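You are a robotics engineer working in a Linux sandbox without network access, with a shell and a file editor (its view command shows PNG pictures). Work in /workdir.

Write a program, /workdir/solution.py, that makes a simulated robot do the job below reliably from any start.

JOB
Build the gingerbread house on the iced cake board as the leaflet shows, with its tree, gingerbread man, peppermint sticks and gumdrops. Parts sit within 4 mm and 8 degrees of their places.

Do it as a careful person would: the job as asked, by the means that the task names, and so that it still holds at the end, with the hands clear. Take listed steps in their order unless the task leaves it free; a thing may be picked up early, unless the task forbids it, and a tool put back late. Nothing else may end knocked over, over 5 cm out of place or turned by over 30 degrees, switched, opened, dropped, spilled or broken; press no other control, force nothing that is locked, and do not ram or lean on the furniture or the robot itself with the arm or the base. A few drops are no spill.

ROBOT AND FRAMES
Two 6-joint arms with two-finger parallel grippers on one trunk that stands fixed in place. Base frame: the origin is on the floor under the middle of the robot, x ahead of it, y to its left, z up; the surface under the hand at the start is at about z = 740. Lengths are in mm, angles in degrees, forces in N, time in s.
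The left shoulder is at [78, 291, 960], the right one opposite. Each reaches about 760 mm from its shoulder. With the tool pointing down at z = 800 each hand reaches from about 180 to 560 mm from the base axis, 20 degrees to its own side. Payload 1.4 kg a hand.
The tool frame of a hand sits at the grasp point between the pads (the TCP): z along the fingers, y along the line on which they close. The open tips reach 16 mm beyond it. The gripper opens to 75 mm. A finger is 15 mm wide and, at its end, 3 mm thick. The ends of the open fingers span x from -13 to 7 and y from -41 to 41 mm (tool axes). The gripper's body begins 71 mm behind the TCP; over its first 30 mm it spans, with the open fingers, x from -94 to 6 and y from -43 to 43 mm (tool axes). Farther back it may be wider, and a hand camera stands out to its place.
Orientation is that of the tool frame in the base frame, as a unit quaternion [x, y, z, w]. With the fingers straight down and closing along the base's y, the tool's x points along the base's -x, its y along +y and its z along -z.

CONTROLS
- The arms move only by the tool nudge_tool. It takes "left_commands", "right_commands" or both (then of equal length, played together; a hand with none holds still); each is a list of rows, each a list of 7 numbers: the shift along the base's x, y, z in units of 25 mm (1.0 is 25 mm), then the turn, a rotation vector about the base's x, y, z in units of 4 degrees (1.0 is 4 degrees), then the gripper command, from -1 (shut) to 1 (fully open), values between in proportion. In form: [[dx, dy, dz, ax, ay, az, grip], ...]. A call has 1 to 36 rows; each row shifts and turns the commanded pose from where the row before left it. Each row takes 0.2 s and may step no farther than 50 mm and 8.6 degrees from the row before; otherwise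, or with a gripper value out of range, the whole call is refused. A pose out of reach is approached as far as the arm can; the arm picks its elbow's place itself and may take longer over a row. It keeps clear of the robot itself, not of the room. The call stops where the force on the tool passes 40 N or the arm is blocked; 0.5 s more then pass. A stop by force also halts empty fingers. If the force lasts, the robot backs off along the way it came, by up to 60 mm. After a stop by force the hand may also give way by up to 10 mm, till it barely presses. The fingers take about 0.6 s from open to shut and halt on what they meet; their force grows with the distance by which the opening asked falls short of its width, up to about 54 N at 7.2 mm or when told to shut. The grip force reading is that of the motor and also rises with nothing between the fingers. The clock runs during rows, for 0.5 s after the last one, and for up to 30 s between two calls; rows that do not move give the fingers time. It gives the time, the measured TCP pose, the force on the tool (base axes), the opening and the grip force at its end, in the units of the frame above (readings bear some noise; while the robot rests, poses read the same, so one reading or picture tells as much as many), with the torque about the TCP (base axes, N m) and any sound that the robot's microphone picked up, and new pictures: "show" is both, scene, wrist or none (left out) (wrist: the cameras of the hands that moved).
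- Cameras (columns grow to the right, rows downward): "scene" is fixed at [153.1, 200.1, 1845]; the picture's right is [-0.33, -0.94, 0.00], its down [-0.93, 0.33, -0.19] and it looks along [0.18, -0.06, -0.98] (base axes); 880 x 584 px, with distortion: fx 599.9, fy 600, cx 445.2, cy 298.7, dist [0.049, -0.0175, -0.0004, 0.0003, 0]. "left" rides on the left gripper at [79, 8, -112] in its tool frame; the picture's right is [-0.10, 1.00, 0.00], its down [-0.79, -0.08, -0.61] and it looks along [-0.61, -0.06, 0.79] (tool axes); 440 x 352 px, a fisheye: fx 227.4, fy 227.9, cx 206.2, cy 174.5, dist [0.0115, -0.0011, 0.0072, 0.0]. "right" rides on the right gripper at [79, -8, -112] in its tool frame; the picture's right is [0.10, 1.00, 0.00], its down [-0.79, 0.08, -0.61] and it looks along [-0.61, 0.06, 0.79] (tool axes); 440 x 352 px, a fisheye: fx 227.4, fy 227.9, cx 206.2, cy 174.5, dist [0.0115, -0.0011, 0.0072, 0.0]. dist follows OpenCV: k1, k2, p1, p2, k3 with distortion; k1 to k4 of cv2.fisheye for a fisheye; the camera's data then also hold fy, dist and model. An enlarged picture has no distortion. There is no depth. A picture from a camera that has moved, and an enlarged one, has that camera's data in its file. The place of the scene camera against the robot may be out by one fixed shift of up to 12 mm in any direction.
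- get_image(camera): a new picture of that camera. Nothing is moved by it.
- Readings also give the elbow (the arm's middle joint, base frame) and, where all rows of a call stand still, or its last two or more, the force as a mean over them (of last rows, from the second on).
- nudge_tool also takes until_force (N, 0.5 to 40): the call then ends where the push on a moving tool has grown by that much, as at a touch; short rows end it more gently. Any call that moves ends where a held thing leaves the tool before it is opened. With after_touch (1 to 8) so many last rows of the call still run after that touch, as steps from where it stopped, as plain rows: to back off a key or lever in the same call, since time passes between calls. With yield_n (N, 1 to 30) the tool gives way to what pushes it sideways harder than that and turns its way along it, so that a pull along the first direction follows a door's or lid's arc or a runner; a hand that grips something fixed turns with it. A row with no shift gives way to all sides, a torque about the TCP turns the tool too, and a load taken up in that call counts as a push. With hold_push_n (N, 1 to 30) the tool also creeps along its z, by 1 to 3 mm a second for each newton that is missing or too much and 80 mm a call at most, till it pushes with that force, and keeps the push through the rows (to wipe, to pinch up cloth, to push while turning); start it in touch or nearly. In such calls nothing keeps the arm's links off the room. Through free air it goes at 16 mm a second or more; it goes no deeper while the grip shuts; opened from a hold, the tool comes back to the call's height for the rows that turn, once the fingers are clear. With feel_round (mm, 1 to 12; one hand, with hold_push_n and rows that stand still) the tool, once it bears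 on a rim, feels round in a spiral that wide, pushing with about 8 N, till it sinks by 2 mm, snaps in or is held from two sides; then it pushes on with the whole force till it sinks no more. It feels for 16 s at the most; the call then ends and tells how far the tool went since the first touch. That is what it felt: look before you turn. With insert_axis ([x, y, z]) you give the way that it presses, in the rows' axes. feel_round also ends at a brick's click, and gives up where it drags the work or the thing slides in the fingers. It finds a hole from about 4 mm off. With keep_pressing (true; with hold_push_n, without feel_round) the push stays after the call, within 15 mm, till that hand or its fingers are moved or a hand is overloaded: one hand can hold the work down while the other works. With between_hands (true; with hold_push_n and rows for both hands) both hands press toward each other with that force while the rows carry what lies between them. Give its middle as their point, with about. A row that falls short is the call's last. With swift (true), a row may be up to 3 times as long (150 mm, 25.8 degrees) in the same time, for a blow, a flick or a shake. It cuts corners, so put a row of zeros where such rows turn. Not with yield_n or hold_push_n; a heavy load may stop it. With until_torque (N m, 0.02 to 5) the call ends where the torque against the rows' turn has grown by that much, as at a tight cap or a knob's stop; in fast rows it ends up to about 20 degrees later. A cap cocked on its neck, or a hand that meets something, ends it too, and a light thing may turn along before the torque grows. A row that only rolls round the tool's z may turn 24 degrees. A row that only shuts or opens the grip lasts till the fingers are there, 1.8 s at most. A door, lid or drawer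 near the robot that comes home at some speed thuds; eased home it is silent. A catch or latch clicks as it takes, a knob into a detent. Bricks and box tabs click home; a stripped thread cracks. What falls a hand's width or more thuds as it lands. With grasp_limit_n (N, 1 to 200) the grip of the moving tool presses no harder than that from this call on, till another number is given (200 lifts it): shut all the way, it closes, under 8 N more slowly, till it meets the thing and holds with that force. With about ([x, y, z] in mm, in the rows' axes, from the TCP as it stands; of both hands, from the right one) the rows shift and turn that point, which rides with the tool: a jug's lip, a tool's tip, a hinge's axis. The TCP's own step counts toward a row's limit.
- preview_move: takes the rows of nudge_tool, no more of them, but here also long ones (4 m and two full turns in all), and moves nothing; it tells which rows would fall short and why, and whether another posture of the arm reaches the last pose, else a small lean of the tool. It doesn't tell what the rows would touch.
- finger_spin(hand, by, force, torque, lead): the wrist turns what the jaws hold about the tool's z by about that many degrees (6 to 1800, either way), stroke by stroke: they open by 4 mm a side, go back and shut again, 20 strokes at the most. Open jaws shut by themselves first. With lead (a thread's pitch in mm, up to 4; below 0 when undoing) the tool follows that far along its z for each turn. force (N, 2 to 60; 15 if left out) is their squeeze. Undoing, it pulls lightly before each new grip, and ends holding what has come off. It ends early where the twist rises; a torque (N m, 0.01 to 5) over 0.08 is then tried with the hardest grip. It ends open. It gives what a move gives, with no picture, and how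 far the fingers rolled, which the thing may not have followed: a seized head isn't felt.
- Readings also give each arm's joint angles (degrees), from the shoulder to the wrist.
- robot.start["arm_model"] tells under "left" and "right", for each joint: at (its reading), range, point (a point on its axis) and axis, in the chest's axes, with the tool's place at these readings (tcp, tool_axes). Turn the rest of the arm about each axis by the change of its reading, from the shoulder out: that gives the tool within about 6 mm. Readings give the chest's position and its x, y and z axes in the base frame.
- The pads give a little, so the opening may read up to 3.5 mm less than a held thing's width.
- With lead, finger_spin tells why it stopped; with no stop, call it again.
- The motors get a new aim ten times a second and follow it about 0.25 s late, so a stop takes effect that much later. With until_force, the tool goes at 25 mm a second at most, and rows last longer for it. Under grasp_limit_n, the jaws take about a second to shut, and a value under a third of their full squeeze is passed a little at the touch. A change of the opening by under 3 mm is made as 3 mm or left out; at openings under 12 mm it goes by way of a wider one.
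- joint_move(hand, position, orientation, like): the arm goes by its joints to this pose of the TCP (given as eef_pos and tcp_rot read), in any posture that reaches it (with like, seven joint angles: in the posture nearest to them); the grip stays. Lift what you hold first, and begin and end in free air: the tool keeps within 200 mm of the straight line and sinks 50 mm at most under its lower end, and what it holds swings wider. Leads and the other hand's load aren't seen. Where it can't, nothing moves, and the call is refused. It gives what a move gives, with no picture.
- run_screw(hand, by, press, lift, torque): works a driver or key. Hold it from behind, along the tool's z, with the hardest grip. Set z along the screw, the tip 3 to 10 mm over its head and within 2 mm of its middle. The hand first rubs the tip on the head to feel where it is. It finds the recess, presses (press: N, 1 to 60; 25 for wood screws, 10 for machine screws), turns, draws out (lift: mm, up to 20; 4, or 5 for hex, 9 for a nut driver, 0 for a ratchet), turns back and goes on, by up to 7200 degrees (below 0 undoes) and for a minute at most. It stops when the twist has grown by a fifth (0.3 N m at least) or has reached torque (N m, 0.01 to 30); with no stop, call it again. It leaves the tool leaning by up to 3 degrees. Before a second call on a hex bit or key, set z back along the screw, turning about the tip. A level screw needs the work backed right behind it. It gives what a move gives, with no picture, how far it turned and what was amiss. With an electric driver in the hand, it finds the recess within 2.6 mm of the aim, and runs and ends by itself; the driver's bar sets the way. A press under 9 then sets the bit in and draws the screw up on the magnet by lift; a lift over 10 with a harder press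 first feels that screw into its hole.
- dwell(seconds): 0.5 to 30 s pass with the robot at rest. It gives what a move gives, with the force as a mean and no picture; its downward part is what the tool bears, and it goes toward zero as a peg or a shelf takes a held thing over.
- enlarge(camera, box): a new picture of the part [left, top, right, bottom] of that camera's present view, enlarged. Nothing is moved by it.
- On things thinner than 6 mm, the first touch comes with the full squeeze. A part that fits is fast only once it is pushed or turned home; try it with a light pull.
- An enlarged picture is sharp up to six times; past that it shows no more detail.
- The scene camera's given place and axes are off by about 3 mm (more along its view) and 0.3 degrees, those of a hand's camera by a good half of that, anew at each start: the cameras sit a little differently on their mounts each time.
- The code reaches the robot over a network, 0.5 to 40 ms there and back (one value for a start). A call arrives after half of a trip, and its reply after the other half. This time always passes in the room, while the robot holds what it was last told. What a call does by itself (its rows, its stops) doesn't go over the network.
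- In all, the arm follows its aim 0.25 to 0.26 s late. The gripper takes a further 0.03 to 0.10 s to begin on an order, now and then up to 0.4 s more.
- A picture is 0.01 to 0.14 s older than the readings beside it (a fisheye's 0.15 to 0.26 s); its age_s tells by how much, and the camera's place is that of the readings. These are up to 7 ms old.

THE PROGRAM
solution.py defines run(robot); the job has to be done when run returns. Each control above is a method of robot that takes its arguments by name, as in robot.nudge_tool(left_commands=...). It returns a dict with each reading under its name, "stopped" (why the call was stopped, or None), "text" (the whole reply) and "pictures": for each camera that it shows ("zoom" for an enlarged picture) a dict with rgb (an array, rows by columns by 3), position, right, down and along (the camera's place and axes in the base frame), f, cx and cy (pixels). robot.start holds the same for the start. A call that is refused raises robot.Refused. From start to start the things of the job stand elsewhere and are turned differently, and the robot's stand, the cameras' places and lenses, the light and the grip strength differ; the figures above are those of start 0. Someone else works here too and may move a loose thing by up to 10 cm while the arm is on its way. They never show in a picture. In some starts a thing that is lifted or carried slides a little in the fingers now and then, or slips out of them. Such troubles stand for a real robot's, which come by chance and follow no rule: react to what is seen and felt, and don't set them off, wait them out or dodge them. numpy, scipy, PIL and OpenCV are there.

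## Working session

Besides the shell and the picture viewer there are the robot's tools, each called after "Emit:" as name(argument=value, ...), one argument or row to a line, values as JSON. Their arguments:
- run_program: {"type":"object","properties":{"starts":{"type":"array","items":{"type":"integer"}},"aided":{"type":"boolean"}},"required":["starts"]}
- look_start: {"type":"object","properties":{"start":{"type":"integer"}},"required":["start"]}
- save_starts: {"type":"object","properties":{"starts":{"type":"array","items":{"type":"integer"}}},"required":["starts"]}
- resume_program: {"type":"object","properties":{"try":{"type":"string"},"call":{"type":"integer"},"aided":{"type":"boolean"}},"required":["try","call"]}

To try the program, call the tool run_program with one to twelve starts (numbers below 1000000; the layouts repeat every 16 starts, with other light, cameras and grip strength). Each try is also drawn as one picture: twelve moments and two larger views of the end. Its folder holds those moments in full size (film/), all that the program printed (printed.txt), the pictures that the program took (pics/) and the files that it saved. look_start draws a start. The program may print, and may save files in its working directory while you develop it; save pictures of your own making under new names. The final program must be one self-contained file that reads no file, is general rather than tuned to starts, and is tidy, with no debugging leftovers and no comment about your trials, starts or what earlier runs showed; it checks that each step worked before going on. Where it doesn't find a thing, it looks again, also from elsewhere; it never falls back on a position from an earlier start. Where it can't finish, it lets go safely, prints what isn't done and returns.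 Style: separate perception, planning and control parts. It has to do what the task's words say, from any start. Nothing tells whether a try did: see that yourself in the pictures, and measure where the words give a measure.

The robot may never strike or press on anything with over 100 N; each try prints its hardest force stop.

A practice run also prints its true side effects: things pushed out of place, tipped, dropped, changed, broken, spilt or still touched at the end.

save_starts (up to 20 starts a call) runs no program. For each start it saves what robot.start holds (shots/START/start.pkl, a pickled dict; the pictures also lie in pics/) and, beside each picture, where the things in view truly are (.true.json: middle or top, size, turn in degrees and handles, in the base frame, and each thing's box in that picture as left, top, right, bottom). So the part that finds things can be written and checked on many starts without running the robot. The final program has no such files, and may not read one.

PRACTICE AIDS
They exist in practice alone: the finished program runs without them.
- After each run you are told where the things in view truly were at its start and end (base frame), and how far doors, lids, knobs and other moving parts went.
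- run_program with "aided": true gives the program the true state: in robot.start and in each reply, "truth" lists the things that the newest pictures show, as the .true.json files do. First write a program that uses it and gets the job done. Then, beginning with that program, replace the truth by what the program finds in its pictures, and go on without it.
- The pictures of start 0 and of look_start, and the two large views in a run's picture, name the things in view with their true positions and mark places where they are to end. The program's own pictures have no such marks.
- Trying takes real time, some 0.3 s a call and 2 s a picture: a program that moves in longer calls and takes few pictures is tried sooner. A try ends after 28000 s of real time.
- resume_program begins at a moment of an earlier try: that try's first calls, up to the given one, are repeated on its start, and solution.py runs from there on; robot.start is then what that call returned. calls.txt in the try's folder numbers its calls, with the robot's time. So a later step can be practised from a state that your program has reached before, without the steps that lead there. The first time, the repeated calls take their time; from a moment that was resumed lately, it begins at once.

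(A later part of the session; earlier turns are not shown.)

```bash
cd /workdir/dev; cat src/d_vision.py
```

```text
from c_hand import *

# ======================================================================================
# Perception: pictures, and fitting the outlines of known shapes to them
# ======================================================================================

# How far (pixels) edges are sought in the successive rounds of a fit.
NARROW, WIDE = (8, 5, 3), (24, 16, 10, 6, 3)
SCATTERED_FITS = 10
STEP_KERNEL = np.array([0.7, 1, 0.8, 0, -0.8, -1, -0.7]) / 2.5
LINE_KERNEL = np.array([-0.6, -0.7, -0.4, 0.2, 0.9, 1.2, 0.9, 0.2, -0.4, -0.7, -0.6]) / 2.5


class Body:
    """A frame whose pose is estimated, relative to its parent; it may carry a mesh."""

    def __init__(self, name, local, mesh=None, parent=None):
        self.name, self.local, self.mesh, self.parent = name, local, mesh, parent
        self.squash = np.eye(4)

    @property
    def world(self):
        return self.parent.world @ self.local if self.parent else self.local

    @property
    def position(self):
        return self.world[:3, 3]

    @property
    def upright(self):
        return self.world[:3, 2]

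    @property
    def lies(self):
        return self.parent is None and self.upright[2] < 0.5

    def corners(self):
        """The corners of its box, in its own frame."""
        points = self.mesh.triangles.reshape(-1, 3)
        return np.array(list(product(*zip(points.min(axis=0), points.max(axis=0)))))

    def chain(self):
        return [self] + (self.parent.chain() if self.parent else [])

    def attach(self, parent):
        self.local = inverse(parent.world) @ self.world if parent else self.world
        self.parent = parent


class View:
    """One picture, as chroma, with its lens and the Body of the camera that took it."""

    def __init__(self, picture, camera):
        self.camera = camera
        self.rgb = np.asarray(picture["rgb"])
        self.size = np.array(self.rgb.shape[1::-1])
        self.f = np.array([picture["f"], picture.get("fy", picture["f"])])
        self.centre = np.array([picture["cx"], picture["cy"]])
        self.model, self.dist = picture.get("model"), picture.get("dist")
        logs = np.log(cv2.GaussianBlur(self.rgb.astype(np.float32), (0, 0), 0.8) + DARK_LEVEL)
        self.chroma = np.dstack([logs[..., 0] - logs[..., 1], logs[..., 1] - logs[..., 2], logs.mean(axis=2)])

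    def fixed(self, frame=None):
        """The same picture with its camera fixed where it is now: in the world, or against a Body."""
        view = copy(self)
        view.camera = Body("camera", self.camera.world)
        view.camera.attach(frame)
        return view

    def pixels(self, points):
        """Where points in the camera's frame show; nan for those behind it."""
        xy = points[..., :2] / np.where(points[..., 2:] > 1e-3, points[..., 2:], np.nan)
        r = np.maximum(np.linalg.norm(xy, axis=-1, keepdims=True), 1e-9)
        if self.model == "fisheye":
            angle = np.arctan(r)
            xy = xy / r * angle * np.polyval([*self.dist[::-1], 1], angle ** 2)
        return xy * self.f + self.centre

    def holds(self, pixels, border=2):
        inside = np.all((pixels > border) & (pixels < self.size - 1 - border), axis=-1)
        if self.model == "fisheye":
            inside &= np.linalg.norm(pixels - self.centre, axis=-1) < FISHEYE_RADIUS
        return inside

    def sample(self, pixels, image=None):
        grid = np.nan_to_num(pixels, nan=-9.0).astype(np.float32)
        return cv2.remap(self.chroma if image is None else image, grid, None, cv2.INTER_LINEAR,
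                         borderMode=cv2.BORDER_REPLICATE)

    def ray(self, pixels):
        """The inverse of pixels, as unit rays."""
        xy = (pixels - self.centre) / self.f
        if self.model != "fisheye":
            return unit(np.concatenate([xy, np.ones_like(xy[..., :1])], axis=-1))
        angle = np.linalg.norm(xy, axis=-1, keepdims=True)
        angle /= np.polyval([*self.dist[::-1], 1], angle ** 2)
        return np.concatenate([unit(xy) * np.sin(angle), np.cos(angle)], axis=-1)


class Sight:
    """Casts rays from a camera at a set of bodies."""

    def __init__(self, camera, bodies):
        to_camera = inverse(camera.world)
        t = np.concatenate([apply(to_camera @ b.world, b.mesh.triangles) for b in bodies])
        material = np.concatenate([b.mesh.material for b in bodies])
        owner = np.concatenate([np.full(len(b.mesh.material), i) for i, b in enumerate(bodies)])
        normal = np.cross(t[:, 1] - t[:, 0], t[:, 2] - t[:, 0])
        level = np.sum(normal * t[:, 0], axis=1)
        front = (level < -1e-6) & (t[:, :, 2].max(axis=1) > 0)
        t, self.normal, self.level = t[front], normal[front], level[front]
        self.material, self.owner = material[front], owner[front]
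        self.walls = [np.cross(t[:, k], t[:, k - 1]).astype(np.float32) for k in range(3)]

    def cast(self, rays):
        """Distance, material and body index of what each unit ray meets first."""
        narrow = rays.astype(np.float32)
        hit = narrow @ self.walls[0].T >= 0
        for wall in self.walls[1:]:
            hit &= narrow @ wall.T >= 0
        ray, face = np.nonzero(hit)
        depth = self.level[face] / np.sum(self.normal[face] * rays[ray], axis=1)
        order = np.argsort(-depth)
        distance, material, owner = np.full(len(rays), 1e5), np.full(len(rays), TABLE), np.full(len(rays), -1)
        ray, face = ray[order], face[order]
        distance[ray], material[ray], owner[ray] = depth[order], self.material[face], self.owner[face]
        return distance, material, owner


class Outline:
    """Points on the visible outline of one body in one view, and the edges found for them."""

    def __init__(self, view, body, sight, search_reach):
        self.view, self.body, mesh, coarse = view, body, body.mesh, search_reach > 6
        T = inverse(view.camera.world) @ body.world
        eye = inverse(T)[:3, 3]
        self.f = min(view.f[0], np.linalg.norm(eye - mesh.ends[:, 0].mean(axis=0)) / FINEST_DETAIL)
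        period = STRIPE_PERIOD * self.f / np.linalg.norm(eye)
        self.smear = period * np.linspace(-0.44, 0.44, 9) if body.name == "stick" else (-1.5, 0, 1.5)
        facing = np.sum(mesh.sides * unit(eye - mesh.ends[:, :1]), axis=2)
        lines = (facing[:, 0] > 0.25) & (search_reach < 20)
        edges = np.nonzero(np.where(mesh.edge_material == PIPING, lines, facing[:, 0] * facing[:, 1] < 0))[0]
        a, b = apply(T, mesh.ends[edges, 0]), apply(T, mesh.ends[edges, 1])
        length = np.linalg.norm(unit(a) - unit(b), axis=1) * self.f / (7 if coarse else 5)
        marks = np.arange(0.5, length.sum())
        k = np.searchsorted(np.cumsum(length), marks)
        part = ((np.cumsum(length)[k] - marks) / length[k])[:, None]
        points = a[k] * part + b[k] * (1 - part)
        inside = view.holds(view.pixels(points), 4)
        points, k = points[inside], k[inside]
        out = unit(np.cross(points, (b - a)[k]))
        out *= np.copysign(1, np.sum(out * (mesh.sides[edges[k]].sum(axis=1) @ T[:3, :3].T), axis=1))[:, None]
        rays, reach, pixel = unit(points), np.linalg.norm(points, axis=1), 1 / self.f
        free = sight.cast(unit(rays + 0.3 * pixel * out))[0] > reach - 1.5
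        _, within, _ = sight.cast(unit(rays - 2 * pixel * out))
        _, beyond, _ = sight.cast(unit(rays + 3 * pixel * out))
        own = mesh.edge_material[edges[k]]
        step = CHROMA[own] - CHROMA[beyond]
        keep = free & np.where(own == PIPING, (within == BROWN) & (beyond == BROWN), within == own) & TRACKED[own] & (beyond != UNSURE)
        keep &= (np.linalg.norm(step, axis=1) > (LEAST_COARSE_STEP if coarse else LEAST_STEP)) & (coarse | (within != ICING))
        self.points, self.step = apply(inverse(T), points[keep]), step[keep]
        self.rays, self.out, self.is_line = rays[keep], out[keep], own[keep] == PIPING
        self.planes, self.weight = self.out, np.zeros(len(self.out))

    def search(self, reach):
        """Looks across each point, up to reach pixels, for the expected step in colour or the thin line."""
        if not len(self.points):
            return
        pixel, width = 1 / self.f, len(LINE_KERNEL) // 2
        offsets = np.arange(-reach - width, reach + width + 1.0)
        rays = self.rays[:, None] + offsets[None, :, None] * pixel * self.out[:, None]
        along = np.cross(self.rays, self.out)[:, None] * pixel
        colour = sum(self.view.sample(self.view.pixels(rays + s * along)) for s in self.smear) / len(self.smear)
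        profile = np.einsum("ntc,nc->nt", colour, self.step / np.sum(self.step ** 2, axis=1, keepdims=True))
        drop = np.where(self.is_line[:, None], *(cv2.filter2D(profile, -1, k[None]) for k in (LINE_KERNEL, STEP_KERNEL)))
        drop, offsets = drop[:, width:-width], offsets[width:-width]
        peak = (drop[:, 1:-1] >= drop[:, :-2]) & (drop[:, 1:-1] > drop[:, 2:])
        merit = peak * np.minimum(drop[:, 1:-1], 0.6) * np.exp(-0.5 * (offsets[1:-1] / reach) ** 2)
        n, best = np.arange(len(drop)), merit.argmax(axis=1) + 1
        before, at, after = drop[n, best - 1], drop[n, best], drop[n, best + 1]
        found = offsets[best] + np.clip((before - after) / (2 * (before - 2 * at + after) - 1e-9), -0.5, 0.5)
        # Blur carries the lighter side's colour into the darker side.
        lighter = colour[n, best + width + 3, 2] - colour[n, best + width - 3, 2]
        found += 0.59 * BLUR * self.view.f[0] ** -1 * self.f * lighter * ~self.is_line
        self.planes = self.out - (found * pixel)[:, None] * self.rays
        self.weight = np.clip((at - 0.15) / 0.25, 0, 1) * (merit[n, best - 1] > 0)

    def misses(self):
        """How far (pixels) each point lies outside the edge found for it."""
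        points = apply(inverse(self.view.camera.world) @ self.body.world, self.points)
        return np.sum(self.planes * unit(points), axis=1) * self.f

    def slopes(self, frame):
        """Change of the misses with a small motion of the body in the given frame's axes."""
        camera = self.view.camera.world
        points = apply(self.body.world, self.points)
        scale = self.f / np.linalg.norm(points - camera[:3, 3], axis=1)
        normals = self.planes @ camera[:3, :3].T @ frame[:3, :3]
        return np.c_[normals, np.cross(apply(inverse(frame), points), normals)] * scale[:, None]


class Fit:
    """Adjusts the poses of the free bodies till the outlines of the watched ones match the views.

    free maps a Body to the spread (mm and degrees, in its own axes) of its present pose. With scatter, a random
    generator, the fit sets out from poses that are drawn from those spreads.
    """

    def __init__(self, views, watched, others, free, reaches, scatter=None):
        self.free = list(free)
        self.start = [b.local.copy() for b in self.free]
        spread = np.concatenate([np.r_[s[:3], np.radians(s[3:])] for s in map(np.array, free.values())])
        self.prior = np.diag(1 / np.maximum(spread, 1e-6) ** 2)
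        if scatter:
            for body, change in zip(self.free, scatter.normal(0, 1.5 * spread).reshape(-1, 6)):
                body.local = body.local @ twist_pose(change)
        bodies = [b for b in dict.fromkeys([*watched, *others]) if b.mesh]
        for reach in reaches:
            sights = {camera: Sight(camera, bodies) for camera in {v.camera for v in views}}
            self.outlines = [Outline(v, b, sights[v.camera], reach) for v in views for b in watched]
            self.outlines = [o for o in self.outlines if len(o.points)]
            for outline in self.outlines:
                outline.search(reach)
            for scale in np.maximum(np.array([0.6, 0.35, 0.2, 0.15]) * reach, 0.8):
                self._step(scale)

    def _step(self, scale):
        offset = np.concatenate([pose_twist(inverse(T) @ b.local) for T, b in zip(self.start, self.free)])
        information, pull = self.prior.copy(), self.prior @ offset
        for outline in self.outlines:
            miss = outline.misses()
            weight = outline.weight / (1 + (miss / scale) ** 2) ** 2 / EDGE_NOISE ** 2
            slopes = np.zeros((len(miss), len(offset)))
            for i, body in enumerate(self.free):
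                sign = (body in outline.body.chain()) - (body in outline.view.camera.chain())
                if sign:
                    slopes[:, 6 * i:6 * i + 6] = sign * outline.slopes(body.world)
            information += slopes.T @ (slopes * weight[:, None])
            pull += slopes.T @ (weight * miss)
        for body, change in zip(self.free, -np.linalg.solve(information, pull).reshape(-1, 6)):
            body.local = body.local @ twist_pose(change)

    def support(self, bodies, camera=None):
        """How many outline points of the bodies lie on an edge, and their share of all their points."""
        chosen = [o for o in self.outlines if o.body in bodies and camera in (None, o.view.camera)]
        good = sum(int(np.sum((o.weight > 0.3) & (np.abs(o.misses()) < 1.8))) for o in chosen)
        return good, good / max(sum(len(o.points) for o in chosen), 1)

    def closeness(self, body):
        """From 0 to 1: how closely a body's outline follows the edges."""
        merits = [o.weight / (1 + o.misses() ** 2) for o in self.outlines if o.body is body]
        return float(np.mean(np.concatenate(merits))) if merits else 0.0


def best_fit(views, watched, others, free, enough=0.0):
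    """The fit that the views support best, of several; more are tried while too little of the first watched body shows."""
    start, results = [b.local for b in free], []
    for reaches, scatter in [(NARROW, None), (WIDE, None), *[(WIDE, np.random.default_rng(0))] * SCATTERED_FITS]:
        for body, local in zip(free, start):
            body.local = local
        fit = Fit(views, watched, others, free, reaches, scatter)
        good, share = fit.support(watched)
        results.append((good * share, fit.support(watched[:1])[1], fit, [b.local for b in free]))
        _, share, fit, poses = max(results, key=lambda result: result[0])
        if len(results) > 1 and share >= enough:
            break
    if len(results) > 2: log("    scattered", len(results), results[1][1], share)  # DEV
    for body, local in zip(free, poses):
        body.local = local
    return fit
```

```bash
cd /workdir/dev; cat src/e_search.py src/k_moves.py; cat sheet.py looks.py /tmp/seekt.py
```

```text
from d_vision import *

# ======================================================================================
# Perception: finding things on the table by their colours
# ======================================================================================

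WORK_AREA = np.array([(140, -600), (730, 640)])
CELL, LAYER = 4.0, 8.0


class Snapshot:
    """A view, fixed in the world, with the colours of the pixels that nothing known covers."""

    def __init__(self, view, tint, known):
        self.view, self.tint, self.free = view.fixed(), tint, np.ones(view.size[::-1], np.float32)
        self.cover(known)

    def cover(self, bodies, border=3):
        view = self.view
        coarse = np.stack(np.meshgrid(*(np.arange(2, n, 4.0) for n in view.size)), axis=-1)
        owner = Sight(view.camera, bodies).cast(view.ray(coarse.reshape(-1, 2)))[2]
        free = cv2.erode(np.float32(owner < 0).reshape(coarse.shape[:2]), np.ones((border, border)))
        self.free *= cv2.resize(free, tuple(map(int, view.size)), interpolation=cv2.INTER_NEAREST)

    def pixels(self, points):
        return self.view.pixels(apply(inverse(self.view.camera.world), points))

    def sample(self, points):
        """The colour at each point of the world, and whether it is in sight."""
        pixels = self.pixels(points)
        return self.view.sample(pixels) - self.tint, self.view.holds(pixels) * self.view.sample(pixels, self.free)


def table_tint(snapshots):
    """The commonest colour in the lighter half of what shows where the table is bound to be."""
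    points = np.stack(np.meshgrid(np.arange(260, 500, 6.0), np.arange(-480, 560, 6.0), TABLE_Z), axis=-1)[:, :, 0]
    shown = [colour[seen > 0.5] for colour, seen in (s.sample(points) for s in snapshots) if seen.sum() > 100]
    colours = np.vstack([colour[colour[:, 2] > np.median(colour[:, 2]), :2] for colour in shown])
    tint = np.median(colours, axis=0)
    for reach in (0.1, 0.06, 0.04):
        tint = np.median(colours[np.linalg.norm(colours - tint, axis=1) < reach], axis=0)
    return np.r_[tint, 0].astype(np.float32)


def table_outline(snapshots):
    """The half planes (a, b, c with ax + by + c < 0) round all that shows the table's colour."""
    points = np.stack(np.meshgrid(*(np.arange(a, b, 6.0) for a, b in WORK_AREA.T), TABLE_Z), axis=-1)[:, :, 0]
    votes = sum(seen * np.where(np.linalg.norm(colour[..., :2], axis=-1) < 0.08, 1, -0.7)
                for colour, seen in (s.sample(points) for s in snapshots))
    plain = cv2.morphologyEx(np.uint8(votes > 0.5), cv2.MORPH_OPEN, np.ones((7, 7)))
    return ConvexHull(points[plain > 0][:, :2]).equations


def likeness(colour, material):
    """From 0 to 1: how well colours suit a material."""
    own, colour = CHROMA[material, :2], colour[..., :2]
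    along, across = colour @ own / (own @ own), colour @ (own[1], -own[0]) / (own @ own)
    width = 0.3 * np.clip(along, 0.5, 1.5)
    return np.clip(2 * along - 0.5, 0, 1) * np.clip(2.2 - 0.8 * along, 0, 1) * np.exp(-0.5 * (across / width) ** 2)


@lru_cache(maxsize=None)
def colour_marks(mesh):
    """(material, points) for each colour that a shape shows from above, the chief one first; and points round it."""
    points, normals, materials = surface(mesh, 4.0)
    above = Sight(Body("above", shift(z=2000) @ turn(X, 180)), [Body("shape", np.eye(4), mesh)])
    rays = (points + 0.3 * normals) * (1, -1, -1) + (0, 0, 2000)
    shown = TRACKED[materials] & (normals[:, 2] > -0.3) & (above.cast(unit(rays))[0] > np.linalg.norm(rays, axis=1) - 45)
    low, high = points.min(axis=0) - 8, points.max(axis=0) + 8
    corners = np.array([(x, y, low[2] + 8) for x, y in (low[:2], (high[0], low[1]), high[:2], (low[0], high[1]))])
    around = np.linspace(corners, np.roll(corners, 1, axis=0), 10, endpoint=False).reshape(-1, 3)
    shares = np.bincount(materials[shown]) / shown.sum()
    order = np.random.default_rng(0).permutation(len(points))
    return [(m, points[order][(shown & (materials == m))[order]][:56])
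            for m in np.argsort(-shares) if shares[m] > 0.04], around


class ColourField:
    """How well a set of snapshots suits a shape's colours over an area of the table, layer by layer."""

    def __init__(self, snapshots, area, mesh):
        self.snapshots, (self.marks, self.around) = snapshots, colour_marks(mesh)
        self.pad = int((np.linalg.norm(np.abs(mesh.triangles).max(axis=(0, 1))[:2]) + 20) / CELL)
        self.x, self.y = (np.arange(a - self.pad * CELL, b + self.pad * CELL, CELL) for a, b in np.transpose(area))
        self.layers = {}

    def _layer(self, layer):
        """For each material: the summed likeness and the count of views, cell by cell, at one height."""
        if layer not in self.layers:
            points = np.stack(np.broadcast_arrays(self.x[:, None], self.y, TABLE_Z + layer * LAYER), axis=-1)
            sums = {material: np.zeros((len(self.x), len(self.y), 2), np.float32) for material, _ in self.marks}
            for snapshot in self.snapshots:
                i, j = np.nonzero(snapshot.view.holds(snapshot.pixels(points[::8, ::8])))
                if len(i):
                    cells = tuple(slice(max(8 * k.min() - 12, 0), 8 * k.max() + 13) for k in (i, j))
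                    colour, seen = snapshot.sample(points[cells])
                    for material, total in sums.items():
                        total[cells] += np.dstack([likeness(colour, material) * seen, seen])
            self.layers[layer] = {material: cv2.GaussianBlur(total, (0, 0), 0.8) for material, total in sums.items()}
        return self.layers[layer]

    def _share(self, material, points):
        """For a shape's origin at each cell: the mean likeness at its points."""
        rows, columns = len(self.x) - 2 * self.pad, len(self.y) - 2 * self.pad
        sums = np.zeros((rows, columns, 2), np.float32)
        for i, j, layer in np.round(points / (CELL, CELL, LAYER) + (self.pad, self.pad, 0)).astype(int):
            sums += self._layer(layer)[material][i:i + rows, j:j + columns]
        return sums[..., 0] / np.maximum(sums[..., 1], 0.6 * len(points))

    def candidates(self, height, yaws, count, allowed):
        """The best (score, pose) pairs for the shape, standing at that height."""
        marks, scores = self.marks, []
        for yaw in yaws:
            T = shift(z=height - TABLE_Z) @ turn(Z, yaw)
            inside = np.prod([self._share(material, apply(T, points)) + 0.02 for material, points in marks], axis=0)
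            scores.append(inside ** (1 / len(marks)) * (1 - self._share(marks[0][0], apply(T, self.around))))
        scores, found = np.array(scores) * allowed(self.x[self.pad:-self.pad, None], self.y[self.pad:-self.pad]), []
        for _ in range(count):
            k, i, j = np.unravel_index(scores.argmax(), scores.shape)
            found.append((float(scores[k, i, j]), shift(self.x[i + self.pad], self.y[j + self.pad], height) @ turn(Z, yaws[k])))
            alike = np.abs((np.array(yaws) - yaws[k] + 180) % 360 - 180) < 25
            scores[alike, max(i - 5, 0):i + 6, max(j - 5, 0):j + 6] = 0
        return found
from j_plan import *

# ======================================================================================
# Control: travelling, looking and surveying the table
# ======================================================================================

SURVEY = np.radians([(-22, -21, 108, 83, 90, 0), (-14, -4, 80, 83, 90, 0), (-5, -25, 100, 83, 90, 0),
                     (16, -4, 80, 83, 90, 0), (22, -21, 108, 83, 90, 0), (45, -25, 100, 83, 90, 0)])
SURVEY_BOXES = (45, 0, 225, 180), (195, 0, 375, 180)
PARKED = TUCKED + np.radians([-25, 0, 0, 0, 0, 0])
ROUTE_MARGINS = 22, 12, 6, 0
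SEARCH_HEIGHT, SEARCH_REACH = 880.0, 130.0
FINGERS_BOX = (96, 0, 316, 180)
HAND_SPREAD = np.repeat((2.5, 0.6), 3)
LOOSE = ("wide rack", "narrow rack", "roof", "roof", "chimney", "stick holder", "red gumdrop", "green gumdrop",
         "yellow gumdrop")


def go_by_route(scene, arm, posture, heading, margins):
    """Brings an arm to rest at a posture, with the first of the margins that leaves a way; tells whether it got there."""
    space, gap = Space(scene, arm), max(arm.gap, arm.opening)
    if space.apart(posture[None], gap)[0] < 12:
        return False
    routes = (space.route(arm.posture, arm.run_up(posture, heading), gap, load_of(arm), margin) for margin in margins)
    stops = next((stops for stops in routes if stops is not None), None)
    if stops is None:
        return False
    arm.set_bias(arm.offsets)
    try:
        arm.settle(posture, heading, stops)
    except FellShort:
        return False
    return True


def travel(scene, arm, posture, heading=-Z):
    """Brings an arm to rest at a posture, round everything; the other arm makes way if it has to."""
    other = scene.other(arm)
    if go_by_route(scene, arm, posture, heading, ROUTE_MARGINS[:2]):
        return
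    if not other.held and np.abs(other.posture - PARKED).max() > 0.2:
        go_by_route(scene, other, PARKED, -Z, ROUTE_MARGINS)
    if not go_by_route(scene, arm, posture, heading, ROUTE_MARGINS):
        raise Trouble(f"there is no way for the {arm.hand} arm")


def travel_to_any(scene, arm, postures):
    """Goes to the first of the postures to which there is an easy way; tells whether there was one."""
    return any(np.abs(posture - arm.posture).max() < 1e-6 or go_by_route(scene, arm, posture, -Z, ROUTE_MARGINS[:1])
               for posture in postures)


def sweep(scene, arm):
    """Enlarged pictures of an arm's side of the table, and whole ones of its middle, each with the posture read."""
    tiles, wide = [], []
    for posture in SURVEY:
        travel(scene, arm, posture)
        tiles += [(arm.read, arm.picture(box)) for box in SURVEY_BOXES]
        if posture[0] > np.radians(10):
            wide.append((arm.read, arm.picture()))
    return tiles, wide


def snapshots_of(scene, arm, shots):
    """The pictures of a sweep, placed by the joint offsets as they are known now."""
    now, snapshots = arm.tool.local, []
    for read, view in shots:
        arm.tool.local = arm.linkage.tool(read + arm.offsets)
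        snapshots.append(Snapshot(view, scene.tints.get(arm, 0), [scene.mount, arm.tool, *arm.fingers]))
    arm.tool.local = now
    return snapshots


def sight_board(scene, arm, view):
    """Corrects the tool's pose by a picture of the board, without trusting it much; tells whether that worked."""
    board, tool = scene.board, arm.tool.local
    fit = Fit([view], [board], arm.parts, {arm.tool: (15, 15, 15, 4, 4, 4)}, (24, 18, 12, 9, 7, 5, 3))
    if fit.support([board])[1] < 0.72:
        known, arm.tool.local = board.local, tool
        scene.seek(board, [scene.snapshot(arm, view)], known[:2, 3] + [(-80, -80), (80, 80)], (15, 4))
        arm.tool.local = known @ inverse(board.local) @ scene.seen_from @ inverse(arm.camera.local)
        board.local = known
        fit = Fit([view], [board], arm.parts, {arm.tool: (15, 15, 15, 4, 4, 4)}, (9, 5, 3))
    log("board", arm.hand, fit.support([board]), gap_between(tool, arm.tool.local))
    return fit.support([board])[1] > 0.72 and fit.support([board])[0] > 100


def calibrate(scene):
    """Each hand looks at the board from many postures; the same pictures tell where its camera sits."""
    calibration, placed = Calibration(scene.arms, scene.board), []
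    for arm in scene.arms:
        travel(scene, scene.other(arm), PARKED)
        postures, _ = viewpoints(arm, scene.board.position, (240, 300, 360, 410), range(45, 90, 10), range(-40, 41, 20))
        views = []
        for posture in spread_out(postures[Space(scene, arm).clearance(postures, arm.gap) > 35], 8):
            if travel_to_any(scene, arm, [posture]):
                view = arm.picture(FINGERS_BOX)
                if sight_board(scene, arm, view):
                    views.append(view)
                    placed.append(view.fixed(scene.board))
                    calibration.add(arm)
                    calibration.solve()
        if len(views) < 4:
            raise Trouble(f"the {arm.hand} camera does not see the board")
        before = arm.camera.local  # DEV
        Fit(views, arm.fingers, arm.parts, {arm.camera: (1.5, 1.5, 1.5, 0.05, 0.05, 0.05)}, (10, 5, 3))
        log("hand-eye", pose_twist(inverse(before) @ arm.camera.local)[:3], "miss", calibration.solve(), np.degrees(arm.offsets))
    calibration.solve()
    scene.place_mount(placed)


def inspect(scene, part):
    """Finds how a fallen part lies, from close by and from several sides; tells whether it shows."""
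    points, normals, _ = surface(part.mesh, 8.0)
    points, normals, snapshots = apply(part.world, points), normals @ part.world[:3, :3].T, []
    for arm in scene.arms:
        postures = np.array(watching_postures(scene, arm, points, normals))
        for posture in spread_out(postures, 2) if len(postures) else ():
            if travel_to_any(scene, arm, [posture]):
                view = arm.close_up(np.vstack([points + (30, 30, 0), points - (30, 30, 0)]))
                snapshots.append(scene.snapshot(arm, view, scene.landmarks(part)))
    area = part.position[:2] + [(-25,), (25,)]
    if snapshots and scene.seek(part, snapshots, area, (3, 0.7), 4) < 0.5 * LEAST_SHARE:
        return False
    if part.name == "stick" and part.upright[:2] @ part.position[:2] > 0:
        part.local = part.local @ inverse(LYING["stick"][0]) @ turn(Z, 180) @ LYING["stick"][0]
    return True


def search(scene, thing):
    """Looks for a thing on the table: round where it was thought to be, from several sides, and then everywhere."""
    last, known = thing.local, scene.landmarks(thing)
    spots = [np.array(spot) for spot in product((230, 420, 600), range(-440, 561, 200))]
    spots = [last[:2, 3]] * 3 + sorted(filter(scene.on_table, spots), key=lambda spot: np.linalg.norm(spot - last[:2, 3]))
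    snapshots = []
    for spot in spots:
        area = np.clip(spot + [(-SEARCH_REACH,), (SEARCH_REACH,)], *WORK_AREA)
        cells = np.array([(x, y, TABLE_Z + 10) for x in np.linspace(*area[:, 0], 9) for y in np.linspace(*area[:, 1], 9)])
        unseen = 0.3 ** sum((s.sample(cells[None])[1][0] for s in snapshots), np.zeros(len(cells)))
        thing.local = shift(z=-200) @ last
        for arm in sorted(scene.arms, key=lambda a: (bool(a.held), np.linalg.norm(a.linkage.base[:2] - spot))):
            if travel_to_any(scene, arm, watching_postures(scene, arm, cells, np.outer(unseen, Z), SEARCH_HEIGHT)):
                snapshots.append(scene.snapshot(arm, arm.close_up(cells), known))
                share = scene.seek(thing, snapshots, area, (4, 1))
                if share > 0.8 * LEAST_SHARE and inspect(scene, thing) if thing in scene.fallen else share > LEAST_SHARE:
                    return
                break
    thing.local = shift(z=-200) @ last
    raise Trouble(f"the {thing.name} is not to be found")


def survey(scene):
    """Finds the board, calibrates the arms on it, and finds all other things."""
    tiles, sightings = {}, []
    for arm in scene.arms:
        travel(scene, scene.other(arm), PARKED)
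        tiles[arm], wide = sweep(scene, arm)
        scene.tints[arm] = table_tint(snapshots_of(scene, arm, tiles[arm]))
        for snapshot in snapshots_of(scene, arm, wide):
            share = scene.seek(scene.board, [snapshot], np.array([(230, -200), (680, 260)]), (15, 4), 3)
            sightings.append((share, scene.board.local))
    scene.board.local = max(sightings, key=lambda sighting: sighting[0])[1]
    calibrate(scene)
    snapshots = [s for arm in scene.arms for s in snapshots_of(scene, arm, tiles[arm])]
    scene.table = table_outline(snapshots)
    found, doubtful = scene.board, []
    for name in LOOSE:
        for snapshot in snapshots:
            snapshot.cover(scene.family(found))
        found = scene.add(name)
        if scene.seek(found, snapshots) < LEAST_SHARE:
            found.local = shift(z=-200) @ found.local
            doubtful.append(found)
    for thing in doubtful:
        search(scene, thing)
    scene.note_far_edge()
    scene.unseen = []
"""sheet.py RUN first last [step] : contact sheet of the fit overlays"""
from tools import *
import sys,os
run=glob.glob('/workdir/runs/'+sys.argv[1])[0]; want=sys.argv[2:]
fs=sorted(glob.glob(run+'/fits/*.jpg'))
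def ok(n):
    for w in want:
        a,_,b=w.partition('-')
        if int(a)<=n<=int(b or a): return True
ims=[]
for f in fs:
    n=int(os.path.basename(f)[:4])
    if ok(n):
        im=cv2.imread(f)
        for k in range(im.shape[1]//440):
            t=im[:,440*k:440*k+440].copy(); cv2.putText(t,str(n),(4,18),0,0.6,(0,255,255),2); ims.append(t)
n=len(ims); cols=min(n,4 if n>6 else 3); grid(ims,cols,(440,440) if n<=6 else (380,380))
"""the looks of a run, restored with the present models"""
from replay import *
from l_handle import *
from tools import grid,rectify,bgr
from dbg import draw
class Look:
    def __init__(s,d,calls,L):
        s.n,s.truth,s.run,s.tints=L['n'],L['truth'],d,L.get('tints'); s.bodies=[]; side=1
        for name,T,p,place in L['bodies']:
            mesh=SHAPES.get(name)
            if name=='mount': mesh=block(MOUNT_LOW,MOUNT_HIGH,HAND)
            if name.endswith(' hand'): mesh=PALM
            if name=='finger': mesh=FINGERS[side]; side=-side
            if name=='link': mesh=block((-36,-36,-30),(36,36,280),UNSURE)
            b=Body(name,T,mesh); b.kind=name; b.place=place; s.bodies.append(b)
        for b,(_,_,p,_) in zip(s.bodies,L['bodies']): b.parent=None if p is None else s.bodies[p]
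        s._v=[(calls[n],c) for n,c in L['views']]; s._views=None
        s.freeb=[s.bodies[i] for i in L['free']]; s.start=L['start']; s.after=[b.local for b in s.freeb]
        pr=L['prior'].reshape(-1,6).copy(); pr[:,3:]=np.degrees(pr[:,3:]); s.free=dict(zip(s.freeb,pr))
        s.watched=[s.bodies[i] for i in L['watched']]; s.others=[b for b in s.bodies if b.mesh]; s.board=s.bodies[0]
    @property
    def views(s):
        if s._views is None: s._views=[View(list(full(s.run,c)['pictures'].values())[0],s.bodies[k]) for c,k in s._v]
        return s._views
    def rewind(s):
        for b,T in zip(s.freeb,s.start): b.local=T
    def named(s,name): return [b for b in s.bodies if b.name==name]
def looks(run):
    d,c=calls(run); c={x[0]:x for x in c}; out={}
    with open(d+'/looks.pkl','rb') as f:
        while True:
            try: L=pickle.load(f)
            except (EOFError,pickle.UnpicklingError): break
            out[L['n']]=Look(d,c,L)
    return out
def flat(view,T,ur,vr,s=5,**k):
    """a view rectified onto the xy plane of T"""
    C=view.camera.world; z=dict(rgb=view.rgb,position=C[:3,3],right=C[:3,0],down=C[:3,1],along=C[:3,2],f=view.f[0],cx=view.centre[0],cy=view.centre[1])
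    return rectify(z,T[:3,3],T[:3,0],T[:3,1],ur,vr,s,**k)
def deg(T):
    v=pose_twist(T); v[3:]=np.degrees(v[3:]); return np.round(v,1)
np.set_printoptions(suppress=True,precision=2,linewidth=200)
from looks import *
import h_scene,time,glob,re
import builtins; builtins.log=lambda *a: None
def scene_of(L):
    S=Scene.__new__(Scene); k=[b.name for b in L.bodies].index('mount')
    S.things=L.bodies[:k]; S.mount=L.bodies[k]; S.board=L.bodies[0]; S.unseen=[]; S.fallen=set(); S.table=[(0,0,-1)]; S.far_edge=np.array([[0.0],[660.0],[20.0]])
    class A: pass
    S.arms=[]
    for i in range(2):
        a=A(); a.parts=L.bodies[k+1+6*i:k+6+6*i]; a.camera=L.bodies[k+6+6*i]; S.arms.append(a)
    S.tints=dict(zip(S.arms,L.tints)); return S
if __name__=='__main__':
  for run in sys.argv[1:]:
    Ls=looks(run)
    for n,L in Ls.items():
        root=L.freeb[-1]
        if root.name=='chimney' and len(L.freeb)==2 and L.free[root][0]>8:
            S=scene_of(L); L.rewind(); v=L.views[0]; arm=[a for a in S.arms if a.camera is v.camera][0]
            t=L.truth; t=t['things'] if isinstance(t,dict) else t; t=[x for x in t if 'chimney' in x['name']][0]
            t0=time.time(); y0=yaw_of(root.local); sh=S.seek(root,[S.snapshot(arm,v)],root.local[:2,3]+[(-25,),(25,)],(4,1),count=3)
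            print(run,n,'share',round(sh,2),'was',round(y0),'now',root.local[:2,3].round(),round(yaw_of(root.local)),'true',t['centre'],t['yaw'],t['tilt'],f'{time.time()-t0:.1f}s',flush=True)
```

```bash
cd /workdir/dev; ./py sheet.py 047_start49 278 326; cat lg.sh; ./lg.sh 047_start49 270 330 | cut -c1-260 | head -80
```

```text
#!/bin/bash
# lg.sh RUN first last [all]: the log between two calls
pat='board \(\(|  look|bases|creep'; [ -n "$4" ] && pat='^$'
awk -v a=$2 -v b=$3 '{n=substr($1,2)+0; if (substr($1,1,1)!="[") n=last; last=n} n>=a && n<=b' /workdir/runs/$1/log.txt | grep -vE "$pat" | sed -E 's/^\[([0-9]+) [0-9]+s\] +/\1 /; s/-0\.0/0/g; s/\.0([] ,)])/\1/g; s/\.00//g' | cut -c1-${W:-170}
274 SET stick [0.3 -0.8 0.3 -0.7 0.3 -0.1] (85,0.83) TRUE ([1.8 0.8 0],-40,0)
275 STATE 275 cpu 82.22
275 PLAN chimney right 1.30 0 20 [0 0.4 -0.9 0 -3 45.3] 
275 PICK chimney lies False [524.4 -384.1 763.5] [0 0 1] TRUE (((509,-389,763),-37,0))
278 seek chimney ((0,519,-385,60,2),(0,519,-377,135,2),(0,523,-389,0,2)) 3
278 scattered 12 0 0.06
278 TROUBLE Lost lost sight of the chimney
283 seek chimney ((0,606,-370,30,2),(0,598,-366,135,2),(0,610,-370,105,2),(0,614,-374,0,2),(0,602,-370,75,2),(0,602,-362,165,2)) 10
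284 seek chimney ((0,606,-370,30,2),(0,606,-370,75,2),(0,606,-370,150,2),(0,614,-374,0,2),(0,598,-370,105,2),(0,630,-370,150,2)) 10
285 seek chimney ((0,602,-370,75,2),(0,602,-370,165,2),(0,606,-370,30,2),(0,610,-370,0,2),(0,598,-370,105,2),(0,602,-366,135,2)) 10
286 seek chimney ((0,606,-370,75,2),(0,602,-370,165,2),(0,614,-370,15,2),(0,610,-370,105,2),(0,602,-366,135,2),(0,606,-370,45,2)) 10
287 seek chimney ((0.34,520,-380,-44,2),(0.33,523,-378,139,2),(0.32,519,-380,-41,2),(0.30,520,-379,148,2),(0.26,520,-379,147,2),(0.24,520,-380,-33,2)) 34
289 seek chimney ((0.21,522,-370,59,2),(0.20,523,-373,149,2),(0.09,521,-375,31,2),(0.08,521,-374,120,2),(0,518,-370,0,2),(0,602,-362,165,2)) 10
290 seek chimney ((0.38,520,-378,-45,2),(0.35,520,-380,-41,2),(0.30,521,-376,-33,2),(0.28,521,-377,135,2),(0.27,520,-380,-33,2),(0.26,521,-371,58,2)) 34
292 seek chimney ((0.12,195,-312,59,2),(0.07,204,-435,1,2),(0.05,201,-319,30,2),(0,195,-318,0,2),(0,200,-314,90,2),(0,198,-312,135,2)) 10
294 seek chimney ((0.44,189,-323,2,2),(0.44,187,-318,-178,2),(0.39,187,-322,91,2),(0.38,183,-320,169,2),(0.36,186,-321,3,2),(0.35,187,-321,-88,2)) 34
296 seek chimney ((0.13,462,-21,59,2),(0.12,463,-20,166,2),(0.11,471,-25,1,2),(0.09,471,-27,90,2),(0,582,-50,15,2),(0,582,-50,90,2)) 10
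298 seek chimney ((0.52,442,-2,-94,2),(0.50,443,0,2,2),(0.47,443,1,92,2),(0.45,445,-3,-4,2),(0.44,446,-2,2,2),(0.43,443,-3,-85,2)) 34
300 seek chimney ((0.20,191,-168,31,2),(0.18,198,-27,15,2),(0.17,190,-151,58,2),(0.11,188,-89,31,2),(0.10,191,-86,1,2),(0,196,-150,0,2)) 10
302 seek chimney ((0.43,448,38,-87,2),(0.38,459,32,92,2),(0.36,456,33,92,2),(0.33,457,30,86,2),(0.33,460,30,2,2),(0.31,450,31,3,2)) 34
304 seek chimney ((1,279,3,-148,2),(0.83,282,12,3,2),(0.56,279,17,-72,2),(0.55,282,16,125,2),(0.44,279,13,-12,2),(0.43,284,16,18,2)) 31
304 PLAN chimney right 0.10 0 20 [0 0 -1 0 0 46] 
304 PICK chimney lies False [279.3 2.7 763.5] [0 0 1] TRUE (((509,-389,763),-37,0))
307 seek chimney ((0.16,273,21,136,2),(0.09,299,24,0,2),(0,266,26,0,2)) 3
307 scattered 12 0.14 0.20
307 TROUBLE Lost lost sight of the chimney
312 seek chimney ((0.22,186,25,105,2),(0.16,200,3,166,2),(0.14,193,3,0,2),(0.12,192,2,60,2),(0.09,192,2,31,2),(0.08,189,16,135,2)) 10
313 seek chimney ((0.48,179,-2,-97,2),(0.47,182,1,-174,2),(0.44,180,2,-109,2),(0.42,183,7,78,2),(0.42,178,1,-178,2),(0.40,179,0,13,2)) 34
314 seek chimney ((0.44,178,0,79,2),(0.41,177,2,0,2),(0.41,176,0,-1,2),(0.39,176,1,177,2),(0.39,177,1,-177,2),(0.38,180,2,-112,2)) 34
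315 seek chimney ((0.17,190,3,2,2),(0.14,190,1,135,2),(0.10,191,-1,30,2),(0.09,188,17,76,2),(0.04,195,-109,60,2),(0.02,202,24,44,2)) 10
317 seek chimney ((0.12,534,-146,76,2),(0.06,536,-148,135,2),(0.03,536,-144,45,2),(0,546,-58,45,2),(0,546,-58,15,2),(0,546,-58,135,2)) 10
318 seek chimney ((0.23,179,279,30,2),(0.19,180,274,106,2),(0.19,184,261,75,2),(0.17,183,266,165,2),(0.15,182,274,0,2),(0.16,184,266,135,2)) 10
320 seek chimney ((0.50,400,281,101,2),(0.47,409,285,72,2),(0.40,399,281,104,2),(0.39,401,288,150,2),(0.25,414,284,45,2),(0.25,298,28,103,2)) 34
322 seek chimney ((0.06,200,-140,31,2),(0.05,198,-113,32,2),(0.02,196,-150,60,2),(0.02,196,-114,90,2),(0.02,199,-122,0,2),(0.02,196,-118,60,2)) 10
324 seek chimney ((1,526,-379,139,2),(0.86,528,-375,149,2),(0.85,525,-380,-42,2),(0.53,516,-374,59,2),(0.41,516,-373,165,2),(0.47,524,-378,57,2)) 18
324 PLAN chimney right 2.20 0 20 [0 0.5 -0.9 0 -3.5 45.1] 
324 PICK chimney lies False [525.9 -379.4 763.5] [0 0 1] TRUE (((509,-389,763),-37,0))
326 seek chimney ((0,517,-388,60,2),(0,517,-384,30,2),(0,521,-384,120,2)) 3
326 scattered 12 0 0.50
326 TROUBLE Lost lost sight of the chimney
```

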